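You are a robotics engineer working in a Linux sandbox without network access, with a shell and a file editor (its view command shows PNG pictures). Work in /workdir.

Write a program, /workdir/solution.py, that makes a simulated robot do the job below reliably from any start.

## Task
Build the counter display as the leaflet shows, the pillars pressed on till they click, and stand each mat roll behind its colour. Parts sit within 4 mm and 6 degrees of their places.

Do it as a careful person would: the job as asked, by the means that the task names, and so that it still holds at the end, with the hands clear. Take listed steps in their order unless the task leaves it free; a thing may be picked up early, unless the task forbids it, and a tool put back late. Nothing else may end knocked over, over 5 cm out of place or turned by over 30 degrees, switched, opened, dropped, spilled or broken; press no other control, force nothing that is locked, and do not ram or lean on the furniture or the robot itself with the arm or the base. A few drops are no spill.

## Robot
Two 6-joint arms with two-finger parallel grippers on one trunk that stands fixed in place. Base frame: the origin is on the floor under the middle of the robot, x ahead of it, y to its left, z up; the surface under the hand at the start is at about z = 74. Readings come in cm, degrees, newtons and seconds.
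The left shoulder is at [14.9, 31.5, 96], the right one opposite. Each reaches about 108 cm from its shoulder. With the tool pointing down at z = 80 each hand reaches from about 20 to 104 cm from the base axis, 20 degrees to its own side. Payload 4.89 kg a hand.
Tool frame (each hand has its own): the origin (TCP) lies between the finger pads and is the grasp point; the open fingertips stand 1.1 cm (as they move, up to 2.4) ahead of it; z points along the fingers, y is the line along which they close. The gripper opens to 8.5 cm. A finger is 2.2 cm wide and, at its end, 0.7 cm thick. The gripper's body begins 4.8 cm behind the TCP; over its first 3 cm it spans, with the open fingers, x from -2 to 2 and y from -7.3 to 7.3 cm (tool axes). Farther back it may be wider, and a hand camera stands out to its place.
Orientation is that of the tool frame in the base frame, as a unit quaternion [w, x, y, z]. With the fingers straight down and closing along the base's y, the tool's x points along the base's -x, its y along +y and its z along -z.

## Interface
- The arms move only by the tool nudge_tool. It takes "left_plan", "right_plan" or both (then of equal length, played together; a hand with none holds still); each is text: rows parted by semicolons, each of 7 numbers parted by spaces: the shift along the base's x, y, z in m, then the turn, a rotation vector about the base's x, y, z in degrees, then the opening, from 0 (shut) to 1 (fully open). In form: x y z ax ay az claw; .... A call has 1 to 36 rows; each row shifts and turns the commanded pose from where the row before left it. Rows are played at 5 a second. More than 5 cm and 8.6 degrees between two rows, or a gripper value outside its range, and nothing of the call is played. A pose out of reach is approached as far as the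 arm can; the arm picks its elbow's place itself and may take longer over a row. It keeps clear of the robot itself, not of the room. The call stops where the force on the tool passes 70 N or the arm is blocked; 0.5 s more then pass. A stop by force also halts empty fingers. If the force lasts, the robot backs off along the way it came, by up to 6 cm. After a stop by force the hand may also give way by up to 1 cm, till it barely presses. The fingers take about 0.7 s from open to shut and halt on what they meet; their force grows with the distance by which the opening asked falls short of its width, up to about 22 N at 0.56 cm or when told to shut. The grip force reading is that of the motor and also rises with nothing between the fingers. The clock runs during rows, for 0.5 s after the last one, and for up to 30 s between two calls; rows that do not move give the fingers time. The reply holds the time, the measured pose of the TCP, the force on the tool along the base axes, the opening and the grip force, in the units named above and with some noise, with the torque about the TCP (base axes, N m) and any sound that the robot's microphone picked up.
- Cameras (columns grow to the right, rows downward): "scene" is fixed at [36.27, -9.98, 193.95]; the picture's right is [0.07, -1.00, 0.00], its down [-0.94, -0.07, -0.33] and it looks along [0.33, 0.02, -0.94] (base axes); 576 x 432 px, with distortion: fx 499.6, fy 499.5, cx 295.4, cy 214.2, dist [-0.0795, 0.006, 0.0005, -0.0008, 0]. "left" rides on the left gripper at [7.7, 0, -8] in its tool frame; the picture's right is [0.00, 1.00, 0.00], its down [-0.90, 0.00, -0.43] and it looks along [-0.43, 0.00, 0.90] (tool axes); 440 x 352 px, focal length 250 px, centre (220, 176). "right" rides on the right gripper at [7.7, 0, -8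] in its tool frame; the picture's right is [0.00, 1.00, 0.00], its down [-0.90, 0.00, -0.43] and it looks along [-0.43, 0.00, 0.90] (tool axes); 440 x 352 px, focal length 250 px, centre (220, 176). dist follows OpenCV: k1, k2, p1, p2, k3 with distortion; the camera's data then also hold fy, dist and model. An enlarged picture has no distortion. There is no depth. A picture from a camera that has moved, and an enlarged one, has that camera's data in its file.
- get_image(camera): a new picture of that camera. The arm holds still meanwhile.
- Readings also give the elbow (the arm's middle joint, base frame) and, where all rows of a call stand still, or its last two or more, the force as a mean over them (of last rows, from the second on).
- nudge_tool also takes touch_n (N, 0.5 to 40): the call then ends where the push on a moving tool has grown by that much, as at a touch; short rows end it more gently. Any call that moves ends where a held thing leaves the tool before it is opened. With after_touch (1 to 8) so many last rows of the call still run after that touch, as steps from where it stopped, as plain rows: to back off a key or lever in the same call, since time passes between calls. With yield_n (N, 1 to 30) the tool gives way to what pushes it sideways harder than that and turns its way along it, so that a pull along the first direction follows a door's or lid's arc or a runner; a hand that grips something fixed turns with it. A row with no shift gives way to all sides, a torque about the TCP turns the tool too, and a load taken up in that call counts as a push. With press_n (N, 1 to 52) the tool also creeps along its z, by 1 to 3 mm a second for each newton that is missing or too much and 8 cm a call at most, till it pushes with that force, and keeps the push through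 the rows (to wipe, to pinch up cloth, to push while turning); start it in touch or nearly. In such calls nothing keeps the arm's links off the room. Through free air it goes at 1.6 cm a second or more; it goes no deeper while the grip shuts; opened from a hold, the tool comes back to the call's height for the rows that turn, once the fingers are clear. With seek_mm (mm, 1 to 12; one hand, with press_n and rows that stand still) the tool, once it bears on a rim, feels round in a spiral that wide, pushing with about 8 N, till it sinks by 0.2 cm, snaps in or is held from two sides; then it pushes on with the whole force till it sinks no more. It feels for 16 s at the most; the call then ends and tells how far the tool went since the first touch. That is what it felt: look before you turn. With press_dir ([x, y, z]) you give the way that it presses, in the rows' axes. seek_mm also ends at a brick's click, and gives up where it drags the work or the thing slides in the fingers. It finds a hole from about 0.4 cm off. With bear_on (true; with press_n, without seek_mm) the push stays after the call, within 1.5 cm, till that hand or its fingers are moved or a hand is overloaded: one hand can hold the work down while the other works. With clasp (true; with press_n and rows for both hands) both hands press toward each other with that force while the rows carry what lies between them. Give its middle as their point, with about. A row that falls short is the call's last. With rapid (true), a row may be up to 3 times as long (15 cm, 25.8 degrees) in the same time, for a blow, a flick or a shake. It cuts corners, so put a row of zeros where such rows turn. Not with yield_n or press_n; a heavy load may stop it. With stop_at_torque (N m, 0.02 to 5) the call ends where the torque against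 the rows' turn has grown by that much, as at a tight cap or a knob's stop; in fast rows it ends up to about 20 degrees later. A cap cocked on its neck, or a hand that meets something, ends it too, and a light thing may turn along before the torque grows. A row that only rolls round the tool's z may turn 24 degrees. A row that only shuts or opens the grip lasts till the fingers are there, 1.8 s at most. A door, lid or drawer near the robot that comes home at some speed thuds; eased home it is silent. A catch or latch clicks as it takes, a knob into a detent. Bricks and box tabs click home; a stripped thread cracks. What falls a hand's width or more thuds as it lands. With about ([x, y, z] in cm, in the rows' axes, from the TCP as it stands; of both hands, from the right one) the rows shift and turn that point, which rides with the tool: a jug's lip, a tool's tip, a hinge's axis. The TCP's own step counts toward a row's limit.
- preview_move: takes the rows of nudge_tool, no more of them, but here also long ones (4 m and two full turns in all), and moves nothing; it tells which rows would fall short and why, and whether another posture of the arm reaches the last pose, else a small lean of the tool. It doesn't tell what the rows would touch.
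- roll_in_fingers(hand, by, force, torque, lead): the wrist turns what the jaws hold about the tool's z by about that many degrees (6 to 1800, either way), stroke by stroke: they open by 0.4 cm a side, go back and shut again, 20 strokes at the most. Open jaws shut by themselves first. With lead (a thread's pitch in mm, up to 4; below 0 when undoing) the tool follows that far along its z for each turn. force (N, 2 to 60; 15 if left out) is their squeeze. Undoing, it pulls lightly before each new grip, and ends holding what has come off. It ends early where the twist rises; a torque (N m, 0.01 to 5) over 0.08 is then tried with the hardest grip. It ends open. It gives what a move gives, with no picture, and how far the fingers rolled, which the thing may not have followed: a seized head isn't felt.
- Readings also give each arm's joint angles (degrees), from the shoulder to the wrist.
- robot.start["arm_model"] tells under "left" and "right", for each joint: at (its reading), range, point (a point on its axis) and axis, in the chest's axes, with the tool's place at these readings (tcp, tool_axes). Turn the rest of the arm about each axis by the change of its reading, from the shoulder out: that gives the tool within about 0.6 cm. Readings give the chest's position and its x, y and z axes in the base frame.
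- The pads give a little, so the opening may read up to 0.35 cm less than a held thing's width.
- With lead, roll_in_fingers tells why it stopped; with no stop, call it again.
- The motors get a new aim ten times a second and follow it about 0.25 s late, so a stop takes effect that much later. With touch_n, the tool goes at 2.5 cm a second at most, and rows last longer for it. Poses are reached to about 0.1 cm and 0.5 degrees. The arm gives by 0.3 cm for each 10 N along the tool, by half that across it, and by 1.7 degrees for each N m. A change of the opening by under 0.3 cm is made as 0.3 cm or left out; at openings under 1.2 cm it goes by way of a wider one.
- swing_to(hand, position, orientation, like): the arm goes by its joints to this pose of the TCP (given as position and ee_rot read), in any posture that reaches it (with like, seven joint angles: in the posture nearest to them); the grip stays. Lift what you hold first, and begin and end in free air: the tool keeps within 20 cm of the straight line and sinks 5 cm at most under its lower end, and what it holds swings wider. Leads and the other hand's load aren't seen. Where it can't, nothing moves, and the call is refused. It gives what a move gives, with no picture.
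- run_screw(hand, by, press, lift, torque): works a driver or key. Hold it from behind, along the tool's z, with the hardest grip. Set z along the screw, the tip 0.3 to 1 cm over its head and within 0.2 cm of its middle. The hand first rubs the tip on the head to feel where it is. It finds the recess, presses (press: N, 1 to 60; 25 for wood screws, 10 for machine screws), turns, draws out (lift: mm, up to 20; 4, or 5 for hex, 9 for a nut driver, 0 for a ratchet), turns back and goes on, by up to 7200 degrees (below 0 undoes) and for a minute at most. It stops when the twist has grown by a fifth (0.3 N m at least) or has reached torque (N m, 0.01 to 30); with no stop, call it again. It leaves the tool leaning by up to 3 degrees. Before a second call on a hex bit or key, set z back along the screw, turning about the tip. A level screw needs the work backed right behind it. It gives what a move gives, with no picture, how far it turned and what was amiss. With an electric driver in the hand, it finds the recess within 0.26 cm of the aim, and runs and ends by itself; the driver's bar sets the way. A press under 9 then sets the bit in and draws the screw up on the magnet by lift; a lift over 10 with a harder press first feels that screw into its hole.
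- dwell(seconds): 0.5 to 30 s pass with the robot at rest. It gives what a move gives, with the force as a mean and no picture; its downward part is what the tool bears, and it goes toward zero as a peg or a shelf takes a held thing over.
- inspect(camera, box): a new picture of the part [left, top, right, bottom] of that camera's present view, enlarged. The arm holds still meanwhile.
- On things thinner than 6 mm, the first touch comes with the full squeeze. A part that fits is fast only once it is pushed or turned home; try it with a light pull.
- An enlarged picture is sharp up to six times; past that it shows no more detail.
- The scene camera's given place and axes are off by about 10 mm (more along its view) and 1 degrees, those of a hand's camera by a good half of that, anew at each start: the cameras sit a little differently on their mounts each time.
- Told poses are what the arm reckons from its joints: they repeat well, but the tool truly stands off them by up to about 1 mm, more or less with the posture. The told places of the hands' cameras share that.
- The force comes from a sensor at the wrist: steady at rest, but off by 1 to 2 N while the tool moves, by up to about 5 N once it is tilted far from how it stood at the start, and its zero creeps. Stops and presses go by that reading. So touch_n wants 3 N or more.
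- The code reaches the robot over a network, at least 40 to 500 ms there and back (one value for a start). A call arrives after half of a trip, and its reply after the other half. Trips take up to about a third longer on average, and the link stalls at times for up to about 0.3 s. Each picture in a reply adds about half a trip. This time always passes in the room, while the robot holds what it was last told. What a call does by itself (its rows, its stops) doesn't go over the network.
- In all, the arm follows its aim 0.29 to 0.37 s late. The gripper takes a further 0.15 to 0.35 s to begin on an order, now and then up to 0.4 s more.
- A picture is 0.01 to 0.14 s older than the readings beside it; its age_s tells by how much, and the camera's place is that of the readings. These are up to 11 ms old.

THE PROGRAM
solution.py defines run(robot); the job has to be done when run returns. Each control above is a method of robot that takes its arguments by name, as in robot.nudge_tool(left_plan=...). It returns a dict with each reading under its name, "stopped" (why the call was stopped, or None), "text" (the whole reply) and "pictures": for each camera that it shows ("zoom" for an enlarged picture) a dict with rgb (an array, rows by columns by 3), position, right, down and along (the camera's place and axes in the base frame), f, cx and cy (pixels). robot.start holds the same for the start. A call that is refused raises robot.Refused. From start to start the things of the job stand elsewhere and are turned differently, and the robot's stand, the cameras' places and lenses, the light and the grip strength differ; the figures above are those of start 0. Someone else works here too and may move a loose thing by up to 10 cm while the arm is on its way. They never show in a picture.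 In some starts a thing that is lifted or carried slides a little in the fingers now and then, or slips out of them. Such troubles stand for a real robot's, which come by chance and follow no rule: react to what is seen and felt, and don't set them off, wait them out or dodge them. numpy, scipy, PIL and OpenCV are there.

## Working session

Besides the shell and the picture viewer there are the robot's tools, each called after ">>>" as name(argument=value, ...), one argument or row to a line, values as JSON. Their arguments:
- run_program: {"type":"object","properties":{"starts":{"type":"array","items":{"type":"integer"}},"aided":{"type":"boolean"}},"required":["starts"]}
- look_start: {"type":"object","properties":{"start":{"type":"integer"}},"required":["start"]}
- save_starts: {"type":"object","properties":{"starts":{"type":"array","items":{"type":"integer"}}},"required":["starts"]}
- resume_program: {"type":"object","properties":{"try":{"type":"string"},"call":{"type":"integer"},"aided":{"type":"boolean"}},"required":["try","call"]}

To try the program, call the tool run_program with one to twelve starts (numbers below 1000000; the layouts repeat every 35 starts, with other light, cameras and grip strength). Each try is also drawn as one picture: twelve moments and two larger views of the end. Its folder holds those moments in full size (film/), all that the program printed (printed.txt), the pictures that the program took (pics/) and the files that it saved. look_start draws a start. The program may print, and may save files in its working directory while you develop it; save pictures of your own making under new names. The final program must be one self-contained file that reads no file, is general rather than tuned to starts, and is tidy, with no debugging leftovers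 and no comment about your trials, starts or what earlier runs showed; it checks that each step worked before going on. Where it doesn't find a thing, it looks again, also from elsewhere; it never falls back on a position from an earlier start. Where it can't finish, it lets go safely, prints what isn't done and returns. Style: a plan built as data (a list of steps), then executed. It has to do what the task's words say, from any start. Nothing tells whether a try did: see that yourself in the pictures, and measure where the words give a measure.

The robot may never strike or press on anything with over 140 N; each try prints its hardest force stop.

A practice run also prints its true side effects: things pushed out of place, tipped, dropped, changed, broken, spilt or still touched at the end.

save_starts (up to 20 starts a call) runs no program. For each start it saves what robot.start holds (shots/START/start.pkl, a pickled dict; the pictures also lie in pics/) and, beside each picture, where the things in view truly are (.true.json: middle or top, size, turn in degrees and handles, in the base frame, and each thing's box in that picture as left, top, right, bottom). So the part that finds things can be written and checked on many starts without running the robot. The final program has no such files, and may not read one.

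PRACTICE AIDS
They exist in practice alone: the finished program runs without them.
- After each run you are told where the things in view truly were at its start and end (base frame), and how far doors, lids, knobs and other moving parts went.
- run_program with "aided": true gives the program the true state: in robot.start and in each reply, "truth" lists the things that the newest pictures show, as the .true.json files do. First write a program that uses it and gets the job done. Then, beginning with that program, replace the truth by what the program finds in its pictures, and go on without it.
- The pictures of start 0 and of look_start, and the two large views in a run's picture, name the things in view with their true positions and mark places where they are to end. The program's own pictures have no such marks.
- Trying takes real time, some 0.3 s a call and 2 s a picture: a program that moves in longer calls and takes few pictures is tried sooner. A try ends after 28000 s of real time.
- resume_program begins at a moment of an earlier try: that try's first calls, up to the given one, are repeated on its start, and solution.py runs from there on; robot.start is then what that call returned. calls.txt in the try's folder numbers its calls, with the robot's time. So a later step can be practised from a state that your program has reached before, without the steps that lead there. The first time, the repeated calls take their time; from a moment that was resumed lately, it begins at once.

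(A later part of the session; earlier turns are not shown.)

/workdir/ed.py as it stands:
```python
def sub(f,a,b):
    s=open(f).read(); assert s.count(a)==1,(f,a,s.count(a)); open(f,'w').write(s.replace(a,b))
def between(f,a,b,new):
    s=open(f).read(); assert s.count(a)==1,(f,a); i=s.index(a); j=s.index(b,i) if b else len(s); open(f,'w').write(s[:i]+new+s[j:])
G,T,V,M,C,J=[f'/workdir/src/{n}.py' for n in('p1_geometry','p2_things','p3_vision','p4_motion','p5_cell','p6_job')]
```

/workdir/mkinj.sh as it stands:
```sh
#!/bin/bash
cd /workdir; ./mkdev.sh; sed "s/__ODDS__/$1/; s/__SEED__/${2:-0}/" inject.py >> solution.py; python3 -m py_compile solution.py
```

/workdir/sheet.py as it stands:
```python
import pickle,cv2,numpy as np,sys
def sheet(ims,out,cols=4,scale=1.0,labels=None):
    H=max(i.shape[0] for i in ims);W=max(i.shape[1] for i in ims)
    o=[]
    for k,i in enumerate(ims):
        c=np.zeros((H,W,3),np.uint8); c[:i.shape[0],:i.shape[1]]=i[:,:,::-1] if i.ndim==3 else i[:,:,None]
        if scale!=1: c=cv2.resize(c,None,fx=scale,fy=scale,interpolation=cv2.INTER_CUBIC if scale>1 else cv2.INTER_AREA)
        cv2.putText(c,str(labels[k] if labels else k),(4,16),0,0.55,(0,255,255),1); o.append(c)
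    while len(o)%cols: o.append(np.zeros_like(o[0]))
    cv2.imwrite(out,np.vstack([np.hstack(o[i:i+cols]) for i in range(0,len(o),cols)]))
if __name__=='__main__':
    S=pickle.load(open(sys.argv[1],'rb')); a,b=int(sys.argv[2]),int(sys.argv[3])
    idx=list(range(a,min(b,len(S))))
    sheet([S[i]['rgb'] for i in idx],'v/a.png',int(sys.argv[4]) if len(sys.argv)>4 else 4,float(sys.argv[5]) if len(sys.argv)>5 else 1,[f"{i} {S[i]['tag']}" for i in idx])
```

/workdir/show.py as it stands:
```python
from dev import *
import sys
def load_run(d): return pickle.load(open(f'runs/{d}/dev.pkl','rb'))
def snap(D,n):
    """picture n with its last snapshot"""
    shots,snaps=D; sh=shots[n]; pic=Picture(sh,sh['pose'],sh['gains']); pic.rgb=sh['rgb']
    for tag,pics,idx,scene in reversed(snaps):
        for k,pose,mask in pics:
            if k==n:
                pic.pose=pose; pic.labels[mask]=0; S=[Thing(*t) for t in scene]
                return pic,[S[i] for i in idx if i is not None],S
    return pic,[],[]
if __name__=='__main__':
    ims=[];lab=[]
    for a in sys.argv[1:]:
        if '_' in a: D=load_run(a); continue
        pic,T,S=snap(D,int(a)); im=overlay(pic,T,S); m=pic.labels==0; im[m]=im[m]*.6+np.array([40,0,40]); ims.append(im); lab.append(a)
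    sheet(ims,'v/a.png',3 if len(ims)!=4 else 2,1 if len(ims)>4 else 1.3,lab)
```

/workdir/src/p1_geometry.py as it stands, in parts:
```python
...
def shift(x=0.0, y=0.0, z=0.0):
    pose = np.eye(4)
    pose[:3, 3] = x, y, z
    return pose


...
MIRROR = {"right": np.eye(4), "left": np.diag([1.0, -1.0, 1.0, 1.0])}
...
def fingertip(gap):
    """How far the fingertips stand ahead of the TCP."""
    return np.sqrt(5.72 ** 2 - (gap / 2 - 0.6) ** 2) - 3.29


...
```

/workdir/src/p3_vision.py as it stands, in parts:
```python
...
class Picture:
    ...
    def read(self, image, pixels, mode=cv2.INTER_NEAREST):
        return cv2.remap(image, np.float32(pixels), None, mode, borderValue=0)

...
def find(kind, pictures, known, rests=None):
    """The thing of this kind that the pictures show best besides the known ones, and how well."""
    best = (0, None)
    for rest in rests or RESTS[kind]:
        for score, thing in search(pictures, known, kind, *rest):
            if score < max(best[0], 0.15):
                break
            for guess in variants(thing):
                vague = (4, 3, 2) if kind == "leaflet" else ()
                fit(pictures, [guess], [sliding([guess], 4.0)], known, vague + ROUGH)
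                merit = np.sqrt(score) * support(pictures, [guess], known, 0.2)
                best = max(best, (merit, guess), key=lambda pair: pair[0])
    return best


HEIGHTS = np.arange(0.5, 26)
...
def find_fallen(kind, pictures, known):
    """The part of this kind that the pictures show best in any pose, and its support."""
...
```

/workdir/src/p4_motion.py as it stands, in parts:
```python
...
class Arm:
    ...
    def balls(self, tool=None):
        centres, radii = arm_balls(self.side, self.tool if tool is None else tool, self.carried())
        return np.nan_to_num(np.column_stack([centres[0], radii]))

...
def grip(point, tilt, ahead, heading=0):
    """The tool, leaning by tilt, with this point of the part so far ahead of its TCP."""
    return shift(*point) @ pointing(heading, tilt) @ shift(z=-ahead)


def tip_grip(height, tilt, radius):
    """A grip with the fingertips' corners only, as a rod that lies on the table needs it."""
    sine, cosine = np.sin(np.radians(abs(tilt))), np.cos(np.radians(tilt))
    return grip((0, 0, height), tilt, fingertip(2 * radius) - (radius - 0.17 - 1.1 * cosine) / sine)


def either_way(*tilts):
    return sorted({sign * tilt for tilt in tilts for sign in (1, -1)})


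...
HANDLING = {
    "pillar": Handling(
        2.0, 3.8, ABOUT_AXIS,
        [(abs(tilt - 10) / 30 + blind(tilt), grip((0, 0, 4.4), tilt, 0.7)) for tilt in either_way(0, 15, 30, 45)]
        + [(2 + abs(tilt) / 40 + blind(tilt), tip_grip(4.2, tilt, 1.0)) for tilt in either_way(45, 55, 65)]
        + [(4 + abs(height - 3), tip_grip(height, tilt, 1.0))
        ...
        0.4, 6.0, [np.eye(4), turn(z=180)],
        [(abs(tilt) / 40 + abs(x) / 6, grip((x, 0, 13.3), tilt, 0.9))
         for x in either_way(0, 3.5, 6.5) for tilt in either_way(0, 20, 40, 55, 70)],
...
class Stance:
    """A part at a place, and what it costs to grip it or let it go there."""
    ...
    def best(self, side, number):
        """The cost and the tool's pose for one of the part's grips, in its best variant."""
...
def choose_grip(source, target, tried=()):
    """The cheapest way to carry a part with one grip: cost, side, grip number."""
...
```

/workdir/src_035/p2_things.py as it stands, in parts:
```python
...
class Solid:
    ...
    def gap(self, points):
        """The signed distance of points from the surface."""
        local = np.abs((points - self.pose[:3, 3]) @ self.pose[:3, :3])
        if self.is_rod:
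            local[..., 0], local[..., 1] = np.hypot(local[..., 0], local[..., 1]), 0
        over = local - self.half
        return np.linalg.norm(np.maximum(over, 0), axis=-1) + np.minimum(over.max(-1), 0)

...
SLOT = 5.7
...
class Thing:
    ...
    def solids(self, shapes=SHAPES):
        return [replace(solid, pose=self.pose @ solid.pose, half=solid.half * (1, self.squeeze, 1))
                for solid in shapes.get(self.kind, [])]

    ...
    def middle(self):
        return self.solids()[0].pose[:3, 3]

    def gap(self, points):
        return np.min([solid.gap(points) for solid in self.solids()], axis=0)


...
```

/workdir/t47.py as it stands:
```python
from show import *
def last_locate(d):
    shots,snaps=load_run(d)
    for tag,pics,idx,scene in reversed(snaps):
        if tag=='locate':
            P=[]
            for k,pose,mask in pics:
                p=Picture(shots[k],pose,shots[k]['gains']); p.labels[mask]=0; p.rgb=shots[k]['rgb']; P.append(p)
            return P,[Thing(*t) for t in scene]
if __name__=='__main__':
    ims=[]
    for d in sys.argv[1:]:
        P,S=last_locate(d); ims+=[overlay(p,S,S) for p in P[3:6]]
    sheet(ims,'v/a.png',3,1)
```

```bash
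cd /workdir && grep -l "slipped out" runs/*/log.txt | while read f; do if ! grep -q DROP $f; then echo "== $f"; grep -B3 -m1 "slipped out" $f | cut -c1-170; fi; done | tail -70; for r in 025 026 027 028 029 030 031 032; do python3 sm.py $r 2>/dev/null | grep -o "[a-zP0-9]*:[A-Z0-9-]*[x0-9]*([^)]*slid[^)]*)"; done | tr '\n' ' '
```

```text
== runs/013_start6/log.txt
 140.0 #50     settle pillar True pic 18 moved [-0.04 -0.    0.  ] sup 0.83 err [-0.03  0.04  0.05] yaw -149.2/-94.0 tilt 0.0/0
 145.0 #52     . r 5 None   p [74.73, -26.64, 79.07] F [-0.3, 0.1, -0.1] gap 3.85
 151.7 #56      . r None stopped in row 5 (right hand): the held thing left the tool; the commanded pose is now the measured one   p [85.78, -18.88, 84.35] F [0.3, -0.2, 
 151.7 #56      !! travel Trouble the pillar has slipped out of the fingers
== runs/025_start7/log.txt
 680.5 #271    settle card True pic 69 moved [.06 -.07 0] sup 0.75 err [0 -.08 0] yaw 0.8 tilt 0.0/0
 685.3 #273    . l 5 None   p [91.18, 23.2, 89.76] F [0.7, -0.9, 1.1] gap 6.0
 690.1 #276    . l None stopped in row 4 (left hand): the held thing left the tool; the commanded pose is now the measured one   p [91.09, 23.19, 93.21] F [0.7, -1.0, 0.7
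 690.1 #276    !! pick_up Trouble the card has slipped out of the fingers
== runs/025_start8/log.txt
 493.7 #221    settle card True pic 52 moved [.15 .09 0] sup 0.77 err [.04 .01 0] yaw 0.2 tilt 0.0/0
 498.0 #223    . l 5 None   p [94.39, 25.01, 89.62] F [-0.7, -1.2, 1.1] gap 5.98
 509.8 #228     . l None stopped in row 7 (left hand): the held thing left the tool; the commanded pose is now the measured one   p [86.51, 11.14, 102.72] F [-1.0, -1.1, 
 509.8 #228     !! travel Trouble the card has slipped out of the fingers
== runs/027_start11/log.txt
 373.9 #130    settle deck True pic 36 moved [-.01 -.08 0] sup 0.96 err [.03 -.09 0] yaw 0.6 tilt 0.0/0
 378.6 #132    . r 5 None   p [89.69, -31.46, 77.44] F [0.1, 0.4, 0.4] gap 3.81
 387.3 #136     . r None stopped in row 12 (right hand): the held thing left the tool; the commanded pose is now the measured one heard thud p [90.33, -18.54, 90.35] F [0
 387.3 #136     !! travel Trouble the deck has slipped out of the fingers
== runs/031_start20/log.txt
 357.3 #127    settle deck True pic 35 moved [.09 -.13 0] sup 0.87 err [.04 -.02 0] yaw 0.3 tilt 0.0/0
 362.0 #129    . r 5 None   p [92.45, -21.07, 77.47] F [-1.1, -0.6, 0.5] gap 3.74
 369.7 #133     . r None stopped in row 9 (right hand): the held thing left the tool; the commanded pose is now the measured one heard thud p [91.43, -8.16, 89.41] F [-0.
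 369.7 #133     !! travel Trouble the deck has slipped out of the fingers
== runs/031_start22/log.txt
 489.7 #220    settle card True pic 53 moved [.06 -.06 0] sup 0.72 err [.03 -.03 0] yaw -1.3 tilt 0.0/0
 494.0 #222    . l 5 None   p [97.9, 34.98, 89.76] F [2.5, 0.5, -0.1] gap 5.96
 499.0 #225    . l None stopped in row 4 (left hand): the held thing left the tool; the commanded pose is now the measured one   p [97.9, 34.96, 93.26] F [2.8, 0.7, -0.8]
 499.0 #225    !! pick_up Trouble the card has slipped out of the fingers
P3:R45(slid0.2/3 tips) hc:L40(slid3.3/0 slid3.6/0) fp:R20x2(slid0.6/1) do:R-30(slid0.5/6) bp:L20x7(slid1.5/2) hc:L55(slid0.4/3) P3:R45(slid1.1/36) 
```

```bash
cd /workdir && cat > e53.py <<'EOF'
from ed import *
sub(M,'''[(abs(tilt) / 40 + abs(x) / 6, grip((x, 0, 13.3), tilt, 0.9))''','''[(abs(tilt) / 30 + abs(x) / 6, grip((x, 0, 13.3), tilt, min(abs(tilt) / 26 - 1.2, 0.9)))''')
sub(V,'''    return best
DEBUG = 0
''','''    return best
''') if 'DEBUG' in open(V).read() else None
EOF
python3 e53.py; grep -n DEBUG src/*; python3 t45.py 035_start43,035_start47,035_start52; ./mkinj.sh "dict(pillar=.4,deck=.7,roll=.25)"
```

```text
035_start43 15 pillar 0.90 true [77.2, -8.4, 77.0] err [ 0.1   0.06 -0.09] tilt 88/90 2.9s
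035_start43 33 pillar 0.90 true [77.2, -8.4, 77.0] err [ 0.11  0.06 -0.07] tilt 89/90 2.7s
035_start43 47 pillar 0.92 true [77.2, -8.4, 77.0] err [ 0.09  0.07 -0.07] tilt 89/90 2.7s
035_start47 15 pillar 0.90 true [91.8, 0.7, 79.5] err [ 0.04 -0.03 -0.08] tilt 0/0 1.7s
035_start47 34 pillar 0.86 true [77.1, 9.4, 79.7] err [-0.02  0.09 -0.14] tilt 1/0 1.6s
035_start52 23 pillar 0.89 true [87.7, -10.4, 79.7] err [ 0.06 -0.01 -0.31] tilt 1/0 1.8s
035_start52 69 pillar 0.89 true [104.4, 4.0, 79.7] err [-0.05  0.03 -0.18] tilt 2/0 7.4s
```

>>> run_program(
  starts=[43,44,45,47,48,49,51,52],
  aided=true,
)

```text
start 43: the program ran to its end; ended at 764 s after 236 calls; force stops 0; side effects: none; picture: runs/036_start43/film.png
truly, at the start (base frame, cm): display base middle [74.4, -6.4, 75.5], turned -2.0 degrees; mat roll middle [75.4, 20.4, 82.1], turned 32.0 degrees; mat roll middle [67.6, 18.0, 82.1], turned 82.0 degrees; header card middle [94.5, 25.2, 83.1], turned -126.0 degrees; mat roll middle [73.0, 28.2, 82.1], turned -118.0 degrees; mat roll middle [72.7, 15.3, 82.1], turned 132.0 degrees; hole deck middle [83.0, -35.9, 75.3], turned 159.0 degrees; mat roll middle [78.1, 25.5, 82.1], turned -68.0 degrees; mat roll middle [70.3, 23.1, 82.1], turned -18.0 degrees; pillar middle [77.8, -17.5, 77.5], turned -110.0 degrees; pillar middle [62.2, -24.7, 77.5], turned -94.0 degrees; pillar middle [61.6, -35.5, 77.5], turned -106.0 degrees; pillar middle [61.2, -31.1, 77.5], turned -100.0 degrees; roll holder middle [72.8, 21.7, 75.6], turned -118.0 degrees
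truly, at the end (base frame, cm): display base middle [74.5, -6.6, 75.5], turned -2.0 degrees; mat roll middle [75.4, 20.4, 82.1], turned 32.0 degrees; mat roll middle [67.6, 18.0, 82.1], turned 82.0 degrees; header card middle [94.5, 25.2, 83.1], turned -126.0 degrees; mat roll middle [73.0, 28.2, 82.1], turned -118.0 degrees; mat roll middle [72.7, 15.3, 82.1], turned 132.0 degrees; hole deck middle [83.0, -35.9, 75.3], turned 159.0 degrees; mat roll middle [78.1, 25.5, 82.1], turned -68.0 degrees; mat roll middle [70.3, 23.1, 82.1], turned -18.0 degrees; pillar middle [68.2, -5.3, 77.0], turned -118.0 degrees; pillar middle [85.1, -1.3, 79.6], turned -78.0 degrees; pillar middle [64.3, -0.5, 79.6], turned -83.0 degrees; pillar middle [84.6, -12.7, 79.6], turned -73.0 degrees
pillar 1 on its stud: the pillar has slipped out of the fingers
pillar 3 on its stud: the pillar has slipped out of the fingers
pillar 4 on its stud: the pillar has slipped out of the fingers
pillar 4 on its stud: no grip serves for the pillar
pillar 4 on its stud: no grip serves for the pillar
pillar 4 on its stud: no grip serves for the pillar
pillar 4 on its stud: no grip serves for the pillar
gave up on pillar 4 on its stud
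Not done: pillar 4 on its stud, the deck on the pillars, the front purple roll, the back purple roll, the front pink roll, the back pink roll, the front red roll, the back red roll, the header card in its slot

start 44: the program ran to its end; ended at 1262 s after 430 calls; force stops 0; side effects: none; picture: runs/036_start44/film.png
truly, at the start (base frame, cm): display base middle [91.1, 15.3, 75.5], turned -2.0 degrees; mat roll middle [89.9, 42.2, 82.1], turned 71.0 degrees; mat roll middle [85.3, 35.4, 82.1], turned 121.0 degrees; header card middle [103.1, 37.5, 83.1], turned -91.0 degrees; mat roll middle [83.1, 46.8, 82.1], turned -79.0 degrees; mat roll middle [91.0, 36.5, 82.1], turned 171.0 degrees; hole deck middle [93.8, -13.7, 75.3], turned 112.0 degrees; mat roll middle [88.8, 47.9, 82.1], turned -29.0 degrees; mat roll middle [84.2, 41.1, 82.1], turned 21.0 degrees; pillar middle [76.8, -0.3, 75.0], turned -152.0 degrees; pillar middle [77.7, -10.6, 77.5], turned -127.0 degrees; pillar middle [77.2, -14.8, 77.5], turned -77.0 degrees; pillar middle [78.6, -25.3, 77.5], turned -66.0 degrees; roll holder middle [87.0, 41.6, 75.6], turned -79.0 degrees
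truly, at the end (base frame, cm): display base middle [91.0, 15.4, 75.5], turned -2.0 degrees; mat roll middle [85.2, 17.3, 82.7], turned 9.0 degrees; mat roll middle [85.0, 11.5, 82.7], turned 108.0 degrees; header card middle [91.1, 21.1, 90.1], turned -2.0 degrees; mat roll middle [91.1, 17.0, 82.7], turned -122.0 degrees; mat roll middle [90.8, 11.2, 82.7], turned 109.0 degrees; hole deck middle [90.9, 15.4, 83.3], turned -2.0 degrees; mat roll middle [96.5, 11.0, 82.7], turned -16.0 degrees; mat roll middle [96.8, 17.0, 82.7], turned -71.0 degrees; pillar middle [80.4, 10.0, 79.6], turned -129.0 degrees; pillar middle [101.2, 9.4, 79.6], turned -68.0 degrees; pillar middle [80.7, 21.4, 79.6], turned -47.0 degrees
pillar 3 on its stud: the pillar has slipped out of the fingers
pillar 4 on its stud: the pillar has slipped out of the fingers
the deck on the pillars: the deck has slipped out of the fingers
the front pink roll: the pink roll has slipped out of the fingers
the back pink roll: the pink roll is not where it was
the front red roll: the red roll has slipped out of the fingers
The display is built.

start 45: the program ran to its end; ended at 847 s after 308 calls; force stops 0; side effects: none; picture: runs/036_start45/film.png
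truly, at the start (base frame, cm): display base middle [85.3, -6.1, 75.5], turned 5.0 degrees; mat roll middle [77.6, 28.5, 82.1], turned 74.0 degrees; mat roll middle [73.4, 21.5, 82.1], turned 124.0 degrees; header card middle [92.9, 32.9, 83.1], turned -119.0 degrees; mat roll middle [70.5, 32.8, 82.1], turned -76.0 degrees; mat roll middle [79.0, 22.9, 82.1], turned 174.0 degrees; hole deck middle [84.9, -34.7, 75.3], turned 62.0 degrees; mat roll middle [76.2, 34.2, 82.1], turned -26.0 degrees; mat roll middle [71.9, 27.1, 82.1], turned 24.0 degrees; pillar middle [66.7, -14.5, 75.0], turned -165.0 degrees; pillar middle [61.3, -19.5, 77.5], turned -73.0 degrees; pillar middle [67.9, -26.1, 75.0], turned 134.0 degrees; pillar middle [61.6, -28.4, 77.5], turned -84.0 degrees; roll holder middle [74.8, 27.8, 75.6], turned -76.0 degrees; card holder middle [92.9, 32.9, 75.7], turned -119.0 degrees
truly, at the end (base frame, cm): display base middle [85.3, -6.1, 75.5], turned 5.0 degrees; mat roll middle [79.2, -5.0, 82.7], turned 139.0 degrees; mat roll middle [79.8, -10.7, 82.7], turned 113.0 degrees; header card middle [84.7, -0.5, 90.1], turned -176.0 degrees; mat roll middle [85.5, -10.3, 82.7], turned -101.0 degrees; mat roll middle [85.0, -4.6, 82.7], turned -107.0 degrees; hole deck middle [85.2, -6.1, 83.3], turned 5.0 degrees; mat roll middle [90.8, -4.1, 82.7], turned 53.0 degrees; mat roll middle [91.2, -9.8, 82.7], turned -31.0 degrees; pillar middle [74.4, -1.3, 79.6], turned 156.0 degrees; pillar middle [96.1, -10.9, 79.6], turned -83.0 degrees; pillar middle [75.4, -12.7, 79.6], turned -159.0 degrees; pillar middle [95.1, 0.4, 79.6], turned -65.0 degrees
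the front red roll: the red roll has slipped out of the fingers
The display is built.

start 47: the program ran to its end; ended at 742 s after 311 calls; force stops 0; side effects: none; picture: runs/036_start47/film.png
truly, at the start (base frame, cm): display base middle [86.7, 2.4, 75.5], turned -7.0 degrees; mat roll middle [79.8, 30.5, 82.1], turned 79.0 degrees; mat roll middle [76.2, 23.1, 82.1], turned 129.0 degrees; header card middle [97.8, 26.2, 83.1], turned -79.0 degrees; mat roll middle [72.5, 34.1, 82.1], turned -71.0 degrees; mat roll middle [81.7, 25.0, 82.1], turned 179.0 degrees; hole deck middle [93.1, -22.7, 75.3], turned 3.0 degrees; mat roll middle [78.0, 36.0, 82.1], turned -21.0 degrees; mat roll middle [74.3, 28.6, 82.1], turned 29.0 degrees; pillar middle [67.6, -10.9, 77.5], turned -108.0 degrees; pillar middle [74.2, -16.7, 75.0], turned -41.0 degrees; pillar middle [66.0, -25.1, 77.5], turned -90.0 degrees; pillar middle [76.3, -32.8, 77.5], turned -99.0 degrees
truly, at the end (base frame, cm): display base middle [86.6, 2.4, 75.5], turned -7.0 degrees; mat roll middle [81.1, 4.8, 82.7], turned 26.0 degrees; mat roll middle [80.2, -1.0, 82.7], turned 109.0 degrees; header card middle [87.2, 8.0, 90.1], turned -7.0 degrees; mat roll middle [86.1, -1.7, 82.7], turned -93.0 degrees; mat roll middle [86.7, 4.1, 82.7], turned 62.0 degrees; hole deck middle [86.6, 2.4, 83.3], turned -7.0 degrees; mat roll middle [91.8, -2.4, 82.7], turned 77.0 degrees; mat roll middle [92.5, 3.3, 82.7], turned 22.0 degrees; pillar middle [97.7, 6.7, 79.6], turned -86.0 degrees; pillar middle [75.6, -2.0, 79.6], turned -158.0 degrees; pillar middle [96.2, -4.6, 79.6], turned -82.0 degrees; pillar middle [77.0, 9.3, 79.6], turned -83.0 degrees
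pillar 1 on its stud: the pillar has slipped out of the fingers
pillar 3 on its stud: the pillar has slipped out of the fingers
The display is built.

start 48: the program ran to its end; ended at 805 s after 326 calls; force stops 0; side effects: none; picture: runs/036_start48/film.png
truly, at the start (base frame, cm): display base middle [85.5, 5.1, 75.5], turned -176.0 degrees; mat roll middle [84.8, 27.3, 82.1], turned 63.0 degrees; mat roll middle [79.3, 21.2, 82.1], turned 113.0 degrees; header card middle [96.4, 32.2, 83.1], turned -82.0 degrees; mat roll middle [78.7, 32.7, 82.1], turned -87.0 degrees; mat roll middle [85.1, 21.5, 82.1], turned 163.0 degrees; hole deck middle [89.8, -26.6, 75.3], turned -117.0 degrees; mat roll middle [84.4, 33.1, 82.1], turned -37.0 degrees; mat roll middle [79.0, 27.0, 82.1], turned 13.0 degrees; pillar middle [73.9, -8.7, 77.5], turned -78.0 degrees; pillar middle [67.6, -16.6, 77.5], turned -103.0 degrees; pillar middle [73.3, -22.1, 75.0], turned -92.0 degrees; pillar middle [66.4, -26.8, 77.5], turned -65.0 degrees
truly, at the end (base frame, cm): display base middle [85.4, 5.1, 75.5], turned -175.0 degrees; mat roll middle [90.8, 9.9, 82.7], turned 142.0 degrees; mat roll middle [91.2, 4.0, 82.7], turned 57.0 degrees; header card middle [85.8, -0.5, 90.1], turned 5.0 degrees; mat roll middle [85.1, 9.3, 82.7], turned -82.0 degrees; mat roll middle [85.6, 3.7, 82.7], turned 152.0 degrees; hole deck middle [85.4, 5.2, 83.3], turned -175.0 degrees; mat roll middle [79.2, 9.0, 82.7], turned -77.0 degrees; mat roll middle [79.7, 3.1, 82.7], turned 5.0 degrees; pillar middle [95.4, 11.6, 79.6], turned -49.0 degrees; pillar middle [74.6, 10.0, 79.6], turned -84.0 degrees; pillar middle [75.5, -1.4, 79.6], turned -161.0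 degrees; pillar middle [96.3, 0.3, 79.6], turned -47.0 degrees
pillar 1 on its stud: the pillar has slipped out of the fingers
the back purple roll: the arm was stopped on its way
the back purple roll: the arm was stopped on its way
The display is built.

start 49: the program ran to its end; ended at 713 s after 240 calls; force stops 0; side effects: none; picture: runs/036_start49/film.png
truly, at the start (base frame, cm): display base middle [88.9, -9.0, 75.5], turned -18.0 degrees; mat roll middle [81.0, 21.5, 82.1], turned 81.0 degrees; mat roll middle [77.6, 14.0, 82.1], turned 131.0 degrees; header card middle [96.9, 13.7, 83.1], turned -84.0 degrees; mat roll middle [73.5, 24.9, 82.1], turned -69.0 degrees; mat roll middle [83.0, 16.1, 82.1], turned -179.0 degrees; hole deck middle [90.8, -38.5, 75.3], turned 60.0 degrees; mat roll middle [79.0, 26.9, 82.1], turned -19.0 degrees; mat roll middle [75.6, 19.5, 82.1], turned 31.0 degrees; pillar middle [69.4, -14.7, 75.0], turned -126.0 degrees; pillar middle [73.0, -32.6, 77.5], turned -122.0 degrees; pillar middle [72.4, -24.4, 77.5], turned -118.0 degrees; pillar middle [68.2, -42.8, 75.0], turned 1.0 degrees
truly, at the end (base frame, cm): display base middle [88.8, -9.0, 75.5], turned -18.0 degrees; mat roll middle [81.0, 21.5, 82.1], turned 81.0 degrees; mat roll middle [77.6, 14.0, 82.1], turned 131.0 degrees; header card middle [96.9, 13.7, 83.1], turned -84.0 degrees; mat roll middle [73.5, 24.9, 82.1], turned -69.0 degrees; mat roll middle [83.0, 16.1, 82.1], turned -179.0 degrees; hole deck middle [91.3, -13.3, 80.5], turned -5.0 degrees; mat roll middle [79.0, 26.9, 82.1], turned -19.0 degrees; mat roll middle [75.6, 19.5, 82.1], turned 31.0 degrees; pillar middle [80.7, -0.4, 79.6], turned 163.0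 degrees; pillar middle [77.2, -11.2, 79.6], turned 97.0 degrees; pillar middle [100.5, -6.7, 79.6], turned -105.0 degrees; pillar middle [97.0, -17.6, 79.6], turned -167.0 degrees
pillar 2 on its stud: the pillar has slipped out of the fingers
pillar 4 on its stud: the pillar is not where it was
pillar 4 on its stud: the pillar has slipped out of the fingers
the deck on the pillars: the deck has slipped out of the fingers
the deck on the pillars: no grip serves for the deck
the deck on the pillars: no grip serves for the deck
the deck on the pillars: no grip serves for the deck
the deck on the pillars: no grip serves for the deck
gave up on the deck on the pillars
Not done: the deck on the pillars, the front purple roll, the back purple roll, the front pink roll, the back pink roll, the front red roll, the back red roll, the header card in its slot

start 51: the program ran to its end; ended at 637 s after 205 calls; force stops 0; side effects: none; picture: runs/036_start51/film.png
truly, at the start (base frame, cm): display base middle [79.1, 6.1, 75.5], turned -25.0 degrees; mat roll middle [78.3, 33.5, 82.1], turned 44.0 degrees; mat roll middle [71.1, 29.6, 82.1], turned 94.0 degrees; header card middle [98.6, 36.9, 83.1], turned -123.0 degrees; mat roll middle [74.4, 40.7, 82.1], turned -106.0 degrees; mat roll middle [76.6, 27.9, 82.1], turned 144.0 degrees; hole deck middle [78.6, -25.3, 75.3], turned -91.0 degrees; mat roll middle [79.9, 39.1, 82.1], turned -56.0 degrees; mat roll middle [72.7, 35.1, 82.1], turned -6.0 degrees; pillar middle [61.2, -1.8, 77.5], turned -89.0 degrees; pillar middle [66.3, -16.0, 77.5], turned -125.0 degrees; pillar middle [63.2, -22.3, 77.5], turned -76.0 degrees; pillar middle [67.4, -21.6, 77.5], turned -70.0 degrees; roll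 holder middle [75.5, 34.3, 75.6], turned -106.0 degrees
truly, at the end (base frame, cm): display base middle [79.1, 6.0, 75.5], turned -25.0 degrees; mat roll middle [78.3, 33.5, 82.1], turned 44.0 degrees; mat roll middle [71.1, 29.6, 82.1], turned 94.0 degrees; header card middle [98.6, 36.9, 83.1], turned -123.0 degrees; mat roll middle [74.4, 40.7, 82.1], turned -106.0 degrees; mat roll middle [76.6, 27.9, 82.1], turned 144.0 degrees; hole deck middle [78.6, -25.3, 75.3], turned -91.0 degrees; mat roll middle [79.9, 39.1, 82.1], turned -56.0 degrees; mat roll middle [72.7, 35.1, 82.1], turned -6.0 degrees; pillar middle [90.9, 6.8, 79.6], turned -78.0 degrees; pillar middle [86.1, -3.5, 79.6], turned -119.0 degrees; pillar middle [79.8, -3.7, 75.0], turned 64.0 degrees; pillar middle [72.0, 15.6, 79.6], turned -50.0 degrees
pillar 1 on its stud: the pillar has slipped out of the fingers
pillar 1 on its stud: the arm was stopped on its way
pillar 3 on its stud: the pillar has slipped out of the fingers
pillar 4 on its stud: no grip serves for the pillar
pillar 4 on its stud: no grip serves for the pillar
pillar 4 on its stud: no grip serves for the pillar
pillar 4 on its stud: no grip serves for the pillar
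pillar 4 on its stud: no grip serves for the pillar
gave up on pillar 4 on its stud
Not done: pillar 4 on its stud, the deck on the pillars, the front purple roll, the back purple roll, the front pink roll, the back pink roll, the front red roll, the back red roll, the header card in its slot

start 52: the program ran to its end; ended at 693 s after 216 calls; force stops 0; side effects: none; picture: runs/036_start52/film.png
truly, at the start (base frame, cm): display base middle [82.0, 0.0, 75.5], turned -90.0 degrees; mat roll middle [85.9, 28.3, 82.1], turned 78.0 degrees; mat roll middle [82.1, 21.0, 82.1], turned 128.0 degrees; header card middle [106.9, 27.5, 83.1], turned -84.0 degrees; mat roll middle [78.6, 32.1, 82.1], turned -72.0 degrees; mat roll middle [87.7, 22.8, 82.1], turned 178.0 degrees; hole deck middle [87.9, -30.6, 75.3], turned -106.0 degrees; mat roll middle [84.1, 33.8, 82.1], turned -22.0 degrees; mat roll middle [80.4, 26.5, 82.1], turned 28.0 degrees; pillar middle [69.7, -5.8, 75.0], turned 129.0 degrees; pillar middle [72.1, -16.5, 75.0], turned -152.0 degrees; pillar middle [71.9, -28.2, 75.0], turned -175.0 degrees; pillar middle [69.7, -34.0, 77.5], turned -81.0 degrees
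truly, at the end (base frame, cm): display base middle [82.0, -0.1, 75.5], turned -90.0 degrees; mat roll middle [85.9, 28.3, 82.1], turned 78.0 degrees; mat roll middle [82.1, 21.0, 82.1], turned 128.0 degrees; header card middle [106.9, 27.5, 83.1], turned -84.0 degrees; mat roll middle [78.6, 32.1, 82.1], turned -72.0 degrees; mat roll middle [87.7, 22.8, 82.1], turned 178.0 degrees; hole deck middle [87.9, -30.6, 75.3], turned -106.0 degrees; mat roll middle [84.1, 33.8, 82.1], turned -22.0 degrees; mat roll middle [80.4, 26.5, 82.1], turned 28.0 degrees; pillar middle [72.0, -2.1, 75.0], turned 18.0 degrees; pillar middle [76.3, 10.3, 79.6], turned 165.0 degrees; pillar middle [87.6, -10.6, 79.6], turned 14.0 degrees; pillar middle [87.7, 10.2, 79.6], turned -52.0 degrees
pillar 2 on its stud: the pillar has slipped out of the fingers
pillar 3 on its stud: the pillar has slipped out of the fingers
pillar 4 on its stud: no grip serves for the pillar
pillar 4 on its stud: no grip serves for the pillar
pillar 4 on its stud: no grip serves for the pillar
pillar 4 on its stud: no grip serves for the pillar
pillar 4 on its stud: no grip serves for the pillar
gave up on pillar 4 on its stud
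Not done: pillar 4 on its stud, the deck on the pillars, the back purple roll, the back pink roll, the front purple roll, the back red roll, the front pink roll, the front red roll, the header card in its slot
```

```bash
cd /workdir && grep -B6 -A1 "stopped on its way" runs/036_start48/log.txt runs/036_start51/log.txt -h | cut -c1-260; python3 t47.py 036_start43 036_start49 036_start51 036_start52; sed -i 's/P\[3:6\]/[P[0],P[2],P[5]]/' t47.py;  python3 t47.py 036_start43 036_start49 036_start52
```

```text
 514.5 #215 STEP the back purple roll
 518.8 #216   PICK purple roll left grip 4 tilt 20 at [78.99 26.92 74.60] cost 0.0
 518.8 #217    settle purple roll True pic 55 moved [.02 .01 0] sup 0.85 err [.01 .03 0] tilt 0.0/0
 523.2 #219    . l 5 None   p [78.68, 26.95, 88.41] F [-1.0, 0.2, 0.1] gap 4.72
 530.4 #223    DROP purple roll 5/11 [76.48 14.47 92.02]
 538.6 #228   sight True pic 56 inhand [-.02 .01 -.01] [0 -.02 0] sup 0.07 carrier [.03 -.11] -0.15 sup 0.91 err [-.52 -1.03 2.61] tilt 0.3/9 | err [-.01 -.16 0] yaw 0.3
 542.1 #229   !! put_in Trouble the arm was stopped on its way
 546.5 #230     !! travel Trouble the arm was stopped on its way
 553.0 #234    . l 4    p [67.77, 25.99, 90.48] F [-0.1, 0.2, 1.6] gap 2.75
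--
 115.6 #35     settle pillar True pic 14 moved [-.01 -.02 0] sup 0.95 err [-.06 -.06 .05] tilt 0.0/0
 119.8 #37     . l 5 None   p [61.03, -1.74, 79.05] F [-1.2, 0.5, -0.1] gap 3.84
 127.0 #41     DROP pillar 8/11 [84.92 3.15 83.52]
 131.7 #44     !! hover Trouble the pillar has slipped out of the fingers
 131.7 #44  free_hands -> 
 133.4 #45    . l None stopped in row 3 (left hand): the held thing left the tool; the commanded pose is now the measured one   p [87.44, 14.17, 90.75] F [-0.8, -0.6, -0.2] gap 0.0
 133.4 #45    !! travel Trouble the arm was stopped on its way
 133.4 #45  free_hands -> 
```

View /workdir/v/a.png

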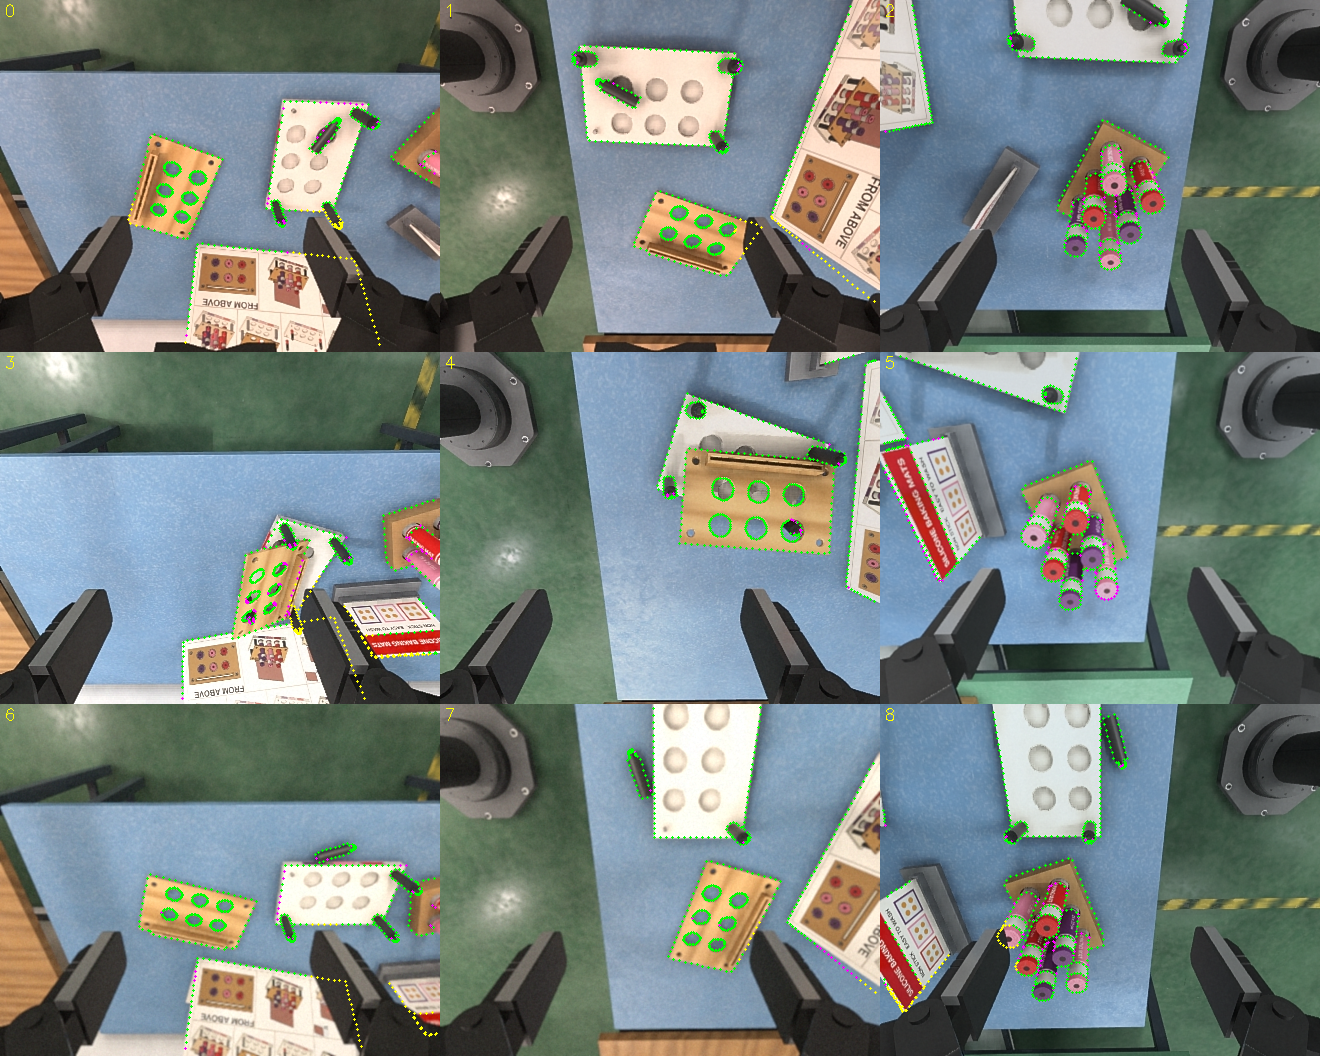

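```bash
cd /workdir && cat > t50.py <<'EOF'
from t47 import *
import dev
for d,kind in (('036_start43','pillar'),('036_start51','pillar'),('036_start52','pillar'),('036_start49','deck'),('035_start49','deck')):
    P,S=last_locate(d)
    if d=='035_start49': S.append(find_fallen('deck',P,S)[1])
    part=[t for t in S if t.kind==kind and abs(t.pose[2,2])<.99][0]; T=[t for t in S if t is not part]
    b=part.solids()[0].balls()
    print(d,part.middle(),part.pose[:3,2],'gap',[(t.kind,round((t.gap(b[:,:3])-b[:,3]).min(),2)) for t in T if (t.gap(b[:,:3])-b[:,3]).min()<2])
    st=Stance(part,T); print('  rise',st.rise,choose_grip(st,st))
    H=HANDLING[kind]
    if kind=='deck':
        for op in (3.6,2.6):
          for h in (.8,1.3,1.7):
            H.opening=op; H.grips=[(0,grip((x,SLOT,h+1.1*np.sin(np.radians(abs(tilt)))*(h<1)),tilt,fingertip(1.5),hd)) for x in either_way(0,3,6) for tilt in either_way(0,15,30,45) for hd in (0,180)]
            st=Stance(part,T); print('   ',op,h,sum(st.best(s,n)[0]<np.inf for s in MIRROR for n in range(len(H.grips))))
    else:
        keep=H.grips,H.opening
        for op in (3.8,2.8):
          for up in (0,.25):
            H.opening=op; H.grips=[(0,shift(x=-np.sign(tilt)*up)@tip_grip(h,tilt,1.)) for h in (.8,2,3,4,5.2) for tilt in either_way(60,90,120)]
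            st=Stance(part,T); print('   ',op,up,sum(st.best(s,n)[0]<np.inf for s in MIRROR for n in range(len(H.grips))))
        H.grips,H.opening=keep
EOF
python3 t50.py
```

```text
036_start43 [68.76 -5.48 76.95] [-0.89  0.46  0.  ] gap [('base', np.float64(-0.04))]
  rise 2.0 (inf, None, None)
    3.8 0 0
    3.8 0.25 24
    2.8 0 0
    2.8 0.25 24
036_start51 [79.3  -3.49 75.  ] [ 0.9  -0.44  0.  ] gap [('base', np.float64(-0.03))]
  rise 3.0 (inf, None, None)
    3.8 0 0
    3.8 0.25 0
    2.8 0 0
    2.8 0.25 0
036_start52 [72.19 -2.59 75.  ] [-0.31  0.95  0.  ] gap [('base', np.float64(0.59))]
  rise 2.5 (inf, None, None)
    3.8 0 0
    3.8 0.25 0
    2.8 0 4
    2.8 0.25 4
036_start49 [ 91.39 -13.83  79.42] [-0.04 -0.44 -0.89] gap [('base', np.float64(-0.11)), ('pillar', np.float64(0.28)), ('pillar', np.float64(-1.14)), ('pillar', np.float64(1.37))]
  rise 7.5 (inf, None, None)
    3.6 0.8 0
    3.6 1.3 0
    3.6 1.7 0
    2.6 0.8 0
    2.6 1.3 0
    2.6 1.7 0
035_start49 [ 90.82 -16.4   80.86] [-0.39  0.01  0.92] gap [('base', np.float64(-0.03)), ('pillar', np.float64(0.3)), ('pillar', np.float64(1.6))]
  rise 2.0 (np.float64(0.04521092561870864), 'right', np.int64(66))
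    3.6 0.8 56
    3.6 1.3 56
    3.6 1.7 64
    2.6 0.8 56
    2.6 1.3 56
    2.6 1.7 64
```

```bash
cd /workdir && sed -n '/DROP purple/,+14p' runs/036_start48/log.txt | cut -c1-250; sed -n '226,236p' runs/036_start48/calls.txt | cut -c1-420; python3 show.py 036_start48 56 57
```

```text
 530.4 #223    DROP purple roll 5/11 [76.48 14.47 92.02]
 538.6 #228   sight True pic 56 inhand [-.02 .01 -.01] [0 -.02 0] sup 0.07 carrier [.03 -.11] -0.15 sup 0.91 err [-.52 -1.03 2.61] tilt 0.3/9 | err [-.01 -.16 0] yaw 0.3
 542.1 #229   !! put_in Trouble the arm was stopped on its way
 546.5 #230     !! travel Trouble the arm was stopped on its way
 553.0 #234    . l 4    p [67.77, 25.99, 90.48] F [-0.1, 0.2, 1.6] gap 2.75
 557.9 #237   set_down -> 
 557.9 #237  put_down -> 
 557.9 #237 free_hands -> 
 598.4 #251   settle purple roll False pic 58 moved [0 0 0] sup 0.11 err [.29 -2.16 2.73] tilt 0.8/0
 598.4 #251  LOCATE True base* 0.64 pill* 0.22 pill* 0.47 pill* 0.42 pill* 0.59 deck* 0.96 red * 0.73 red * 0.69 pink* 0.75 pink* 0.79 leaf 0.77 card 0.81 purp 0.74 roll 0.95 purp 0.64
 598.4 #251 STEP the back purple roll
 631.8 #253   PICK purple roll right grip 4 tilt 20 at [67.82 28.22 89.02] cost 0.0
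 631.8 #254    settle purple roll True pic 64 moved [.03 -.12 0] sup 0.80 err [-.03 -.12 .02] tilt 0.1/0
 636.4 #256    . r 5 None   p [67.66, 28.04, 87.72] F [-1.7, -0.7, 1.2] gap 4.72
 645.4 #261   sight True pic 65 inhand [-.04 -.05 .12] [-.08 -.12 .03] sup 0.61 carrier [.07 -.04] 0.10 sup 0.94 err [.01 -.09 -.11] tilt 0.1/0 | err [.02 -.13 0] yaw 0.4
226 535.4 s nudge_tool
227 538.6 s nudge_tool
228 538.7 s inspect
229 542.1 s nudge_tool
230 546.5 s nudge_tool
231 548.5 s nudge_tool
232 548.6 s inspect
233 551.9 s nudge_tool
234 553.0 s nudge_tool
235 554.8 s nudge_tool
236 556.2 s nudge_tool
```

View /workdir/v/a.png

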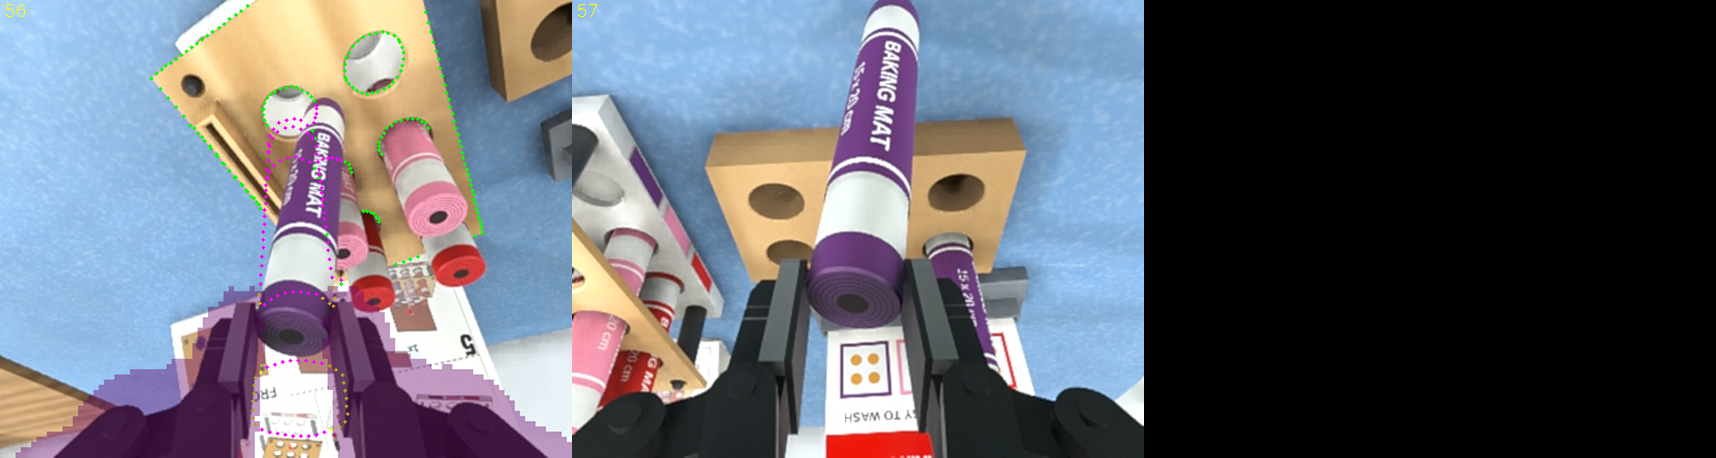

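```bash
cd /workdir && grep -h "sight True" runs/03[12]_*/log.txt runs/02[5-9]_*/log.txt | grep -o "\] sup [0-9.]* carrier" | awk '{print $3}' | sort -n | head -20 | tr '\n' ' '; grep -h "sight True" runs/03[12]_*/log.txt runs/02[5-9]_*/log.txt | wc -l;  grep "sight True" runs/03[126]_*/log.txt runs/02[5-9]_*/log.txt | grep "\] sup 0.[0-2]. carrier" | cut -c1-220
```

```text
0.43 0.48 0.49 0.49 0.50 0.51 0.53 0.53 0.53 0.53 0.54 0.54 0.55 0.56 0.57 0.57 0.57 0.57 0.58 0.58 704
runs/036_start48/log.txt: 538.6 #228   sight True pic 56 inhand [-.02 .01 -.01] [0 -.02 0] sup 0.07 carrier [.03 -.11] -0.15 sup 0.91 err [-.52 -1.03 2.61] tilt 0.3/9 | err [-.01 -.16 0] yaw 0.3
```

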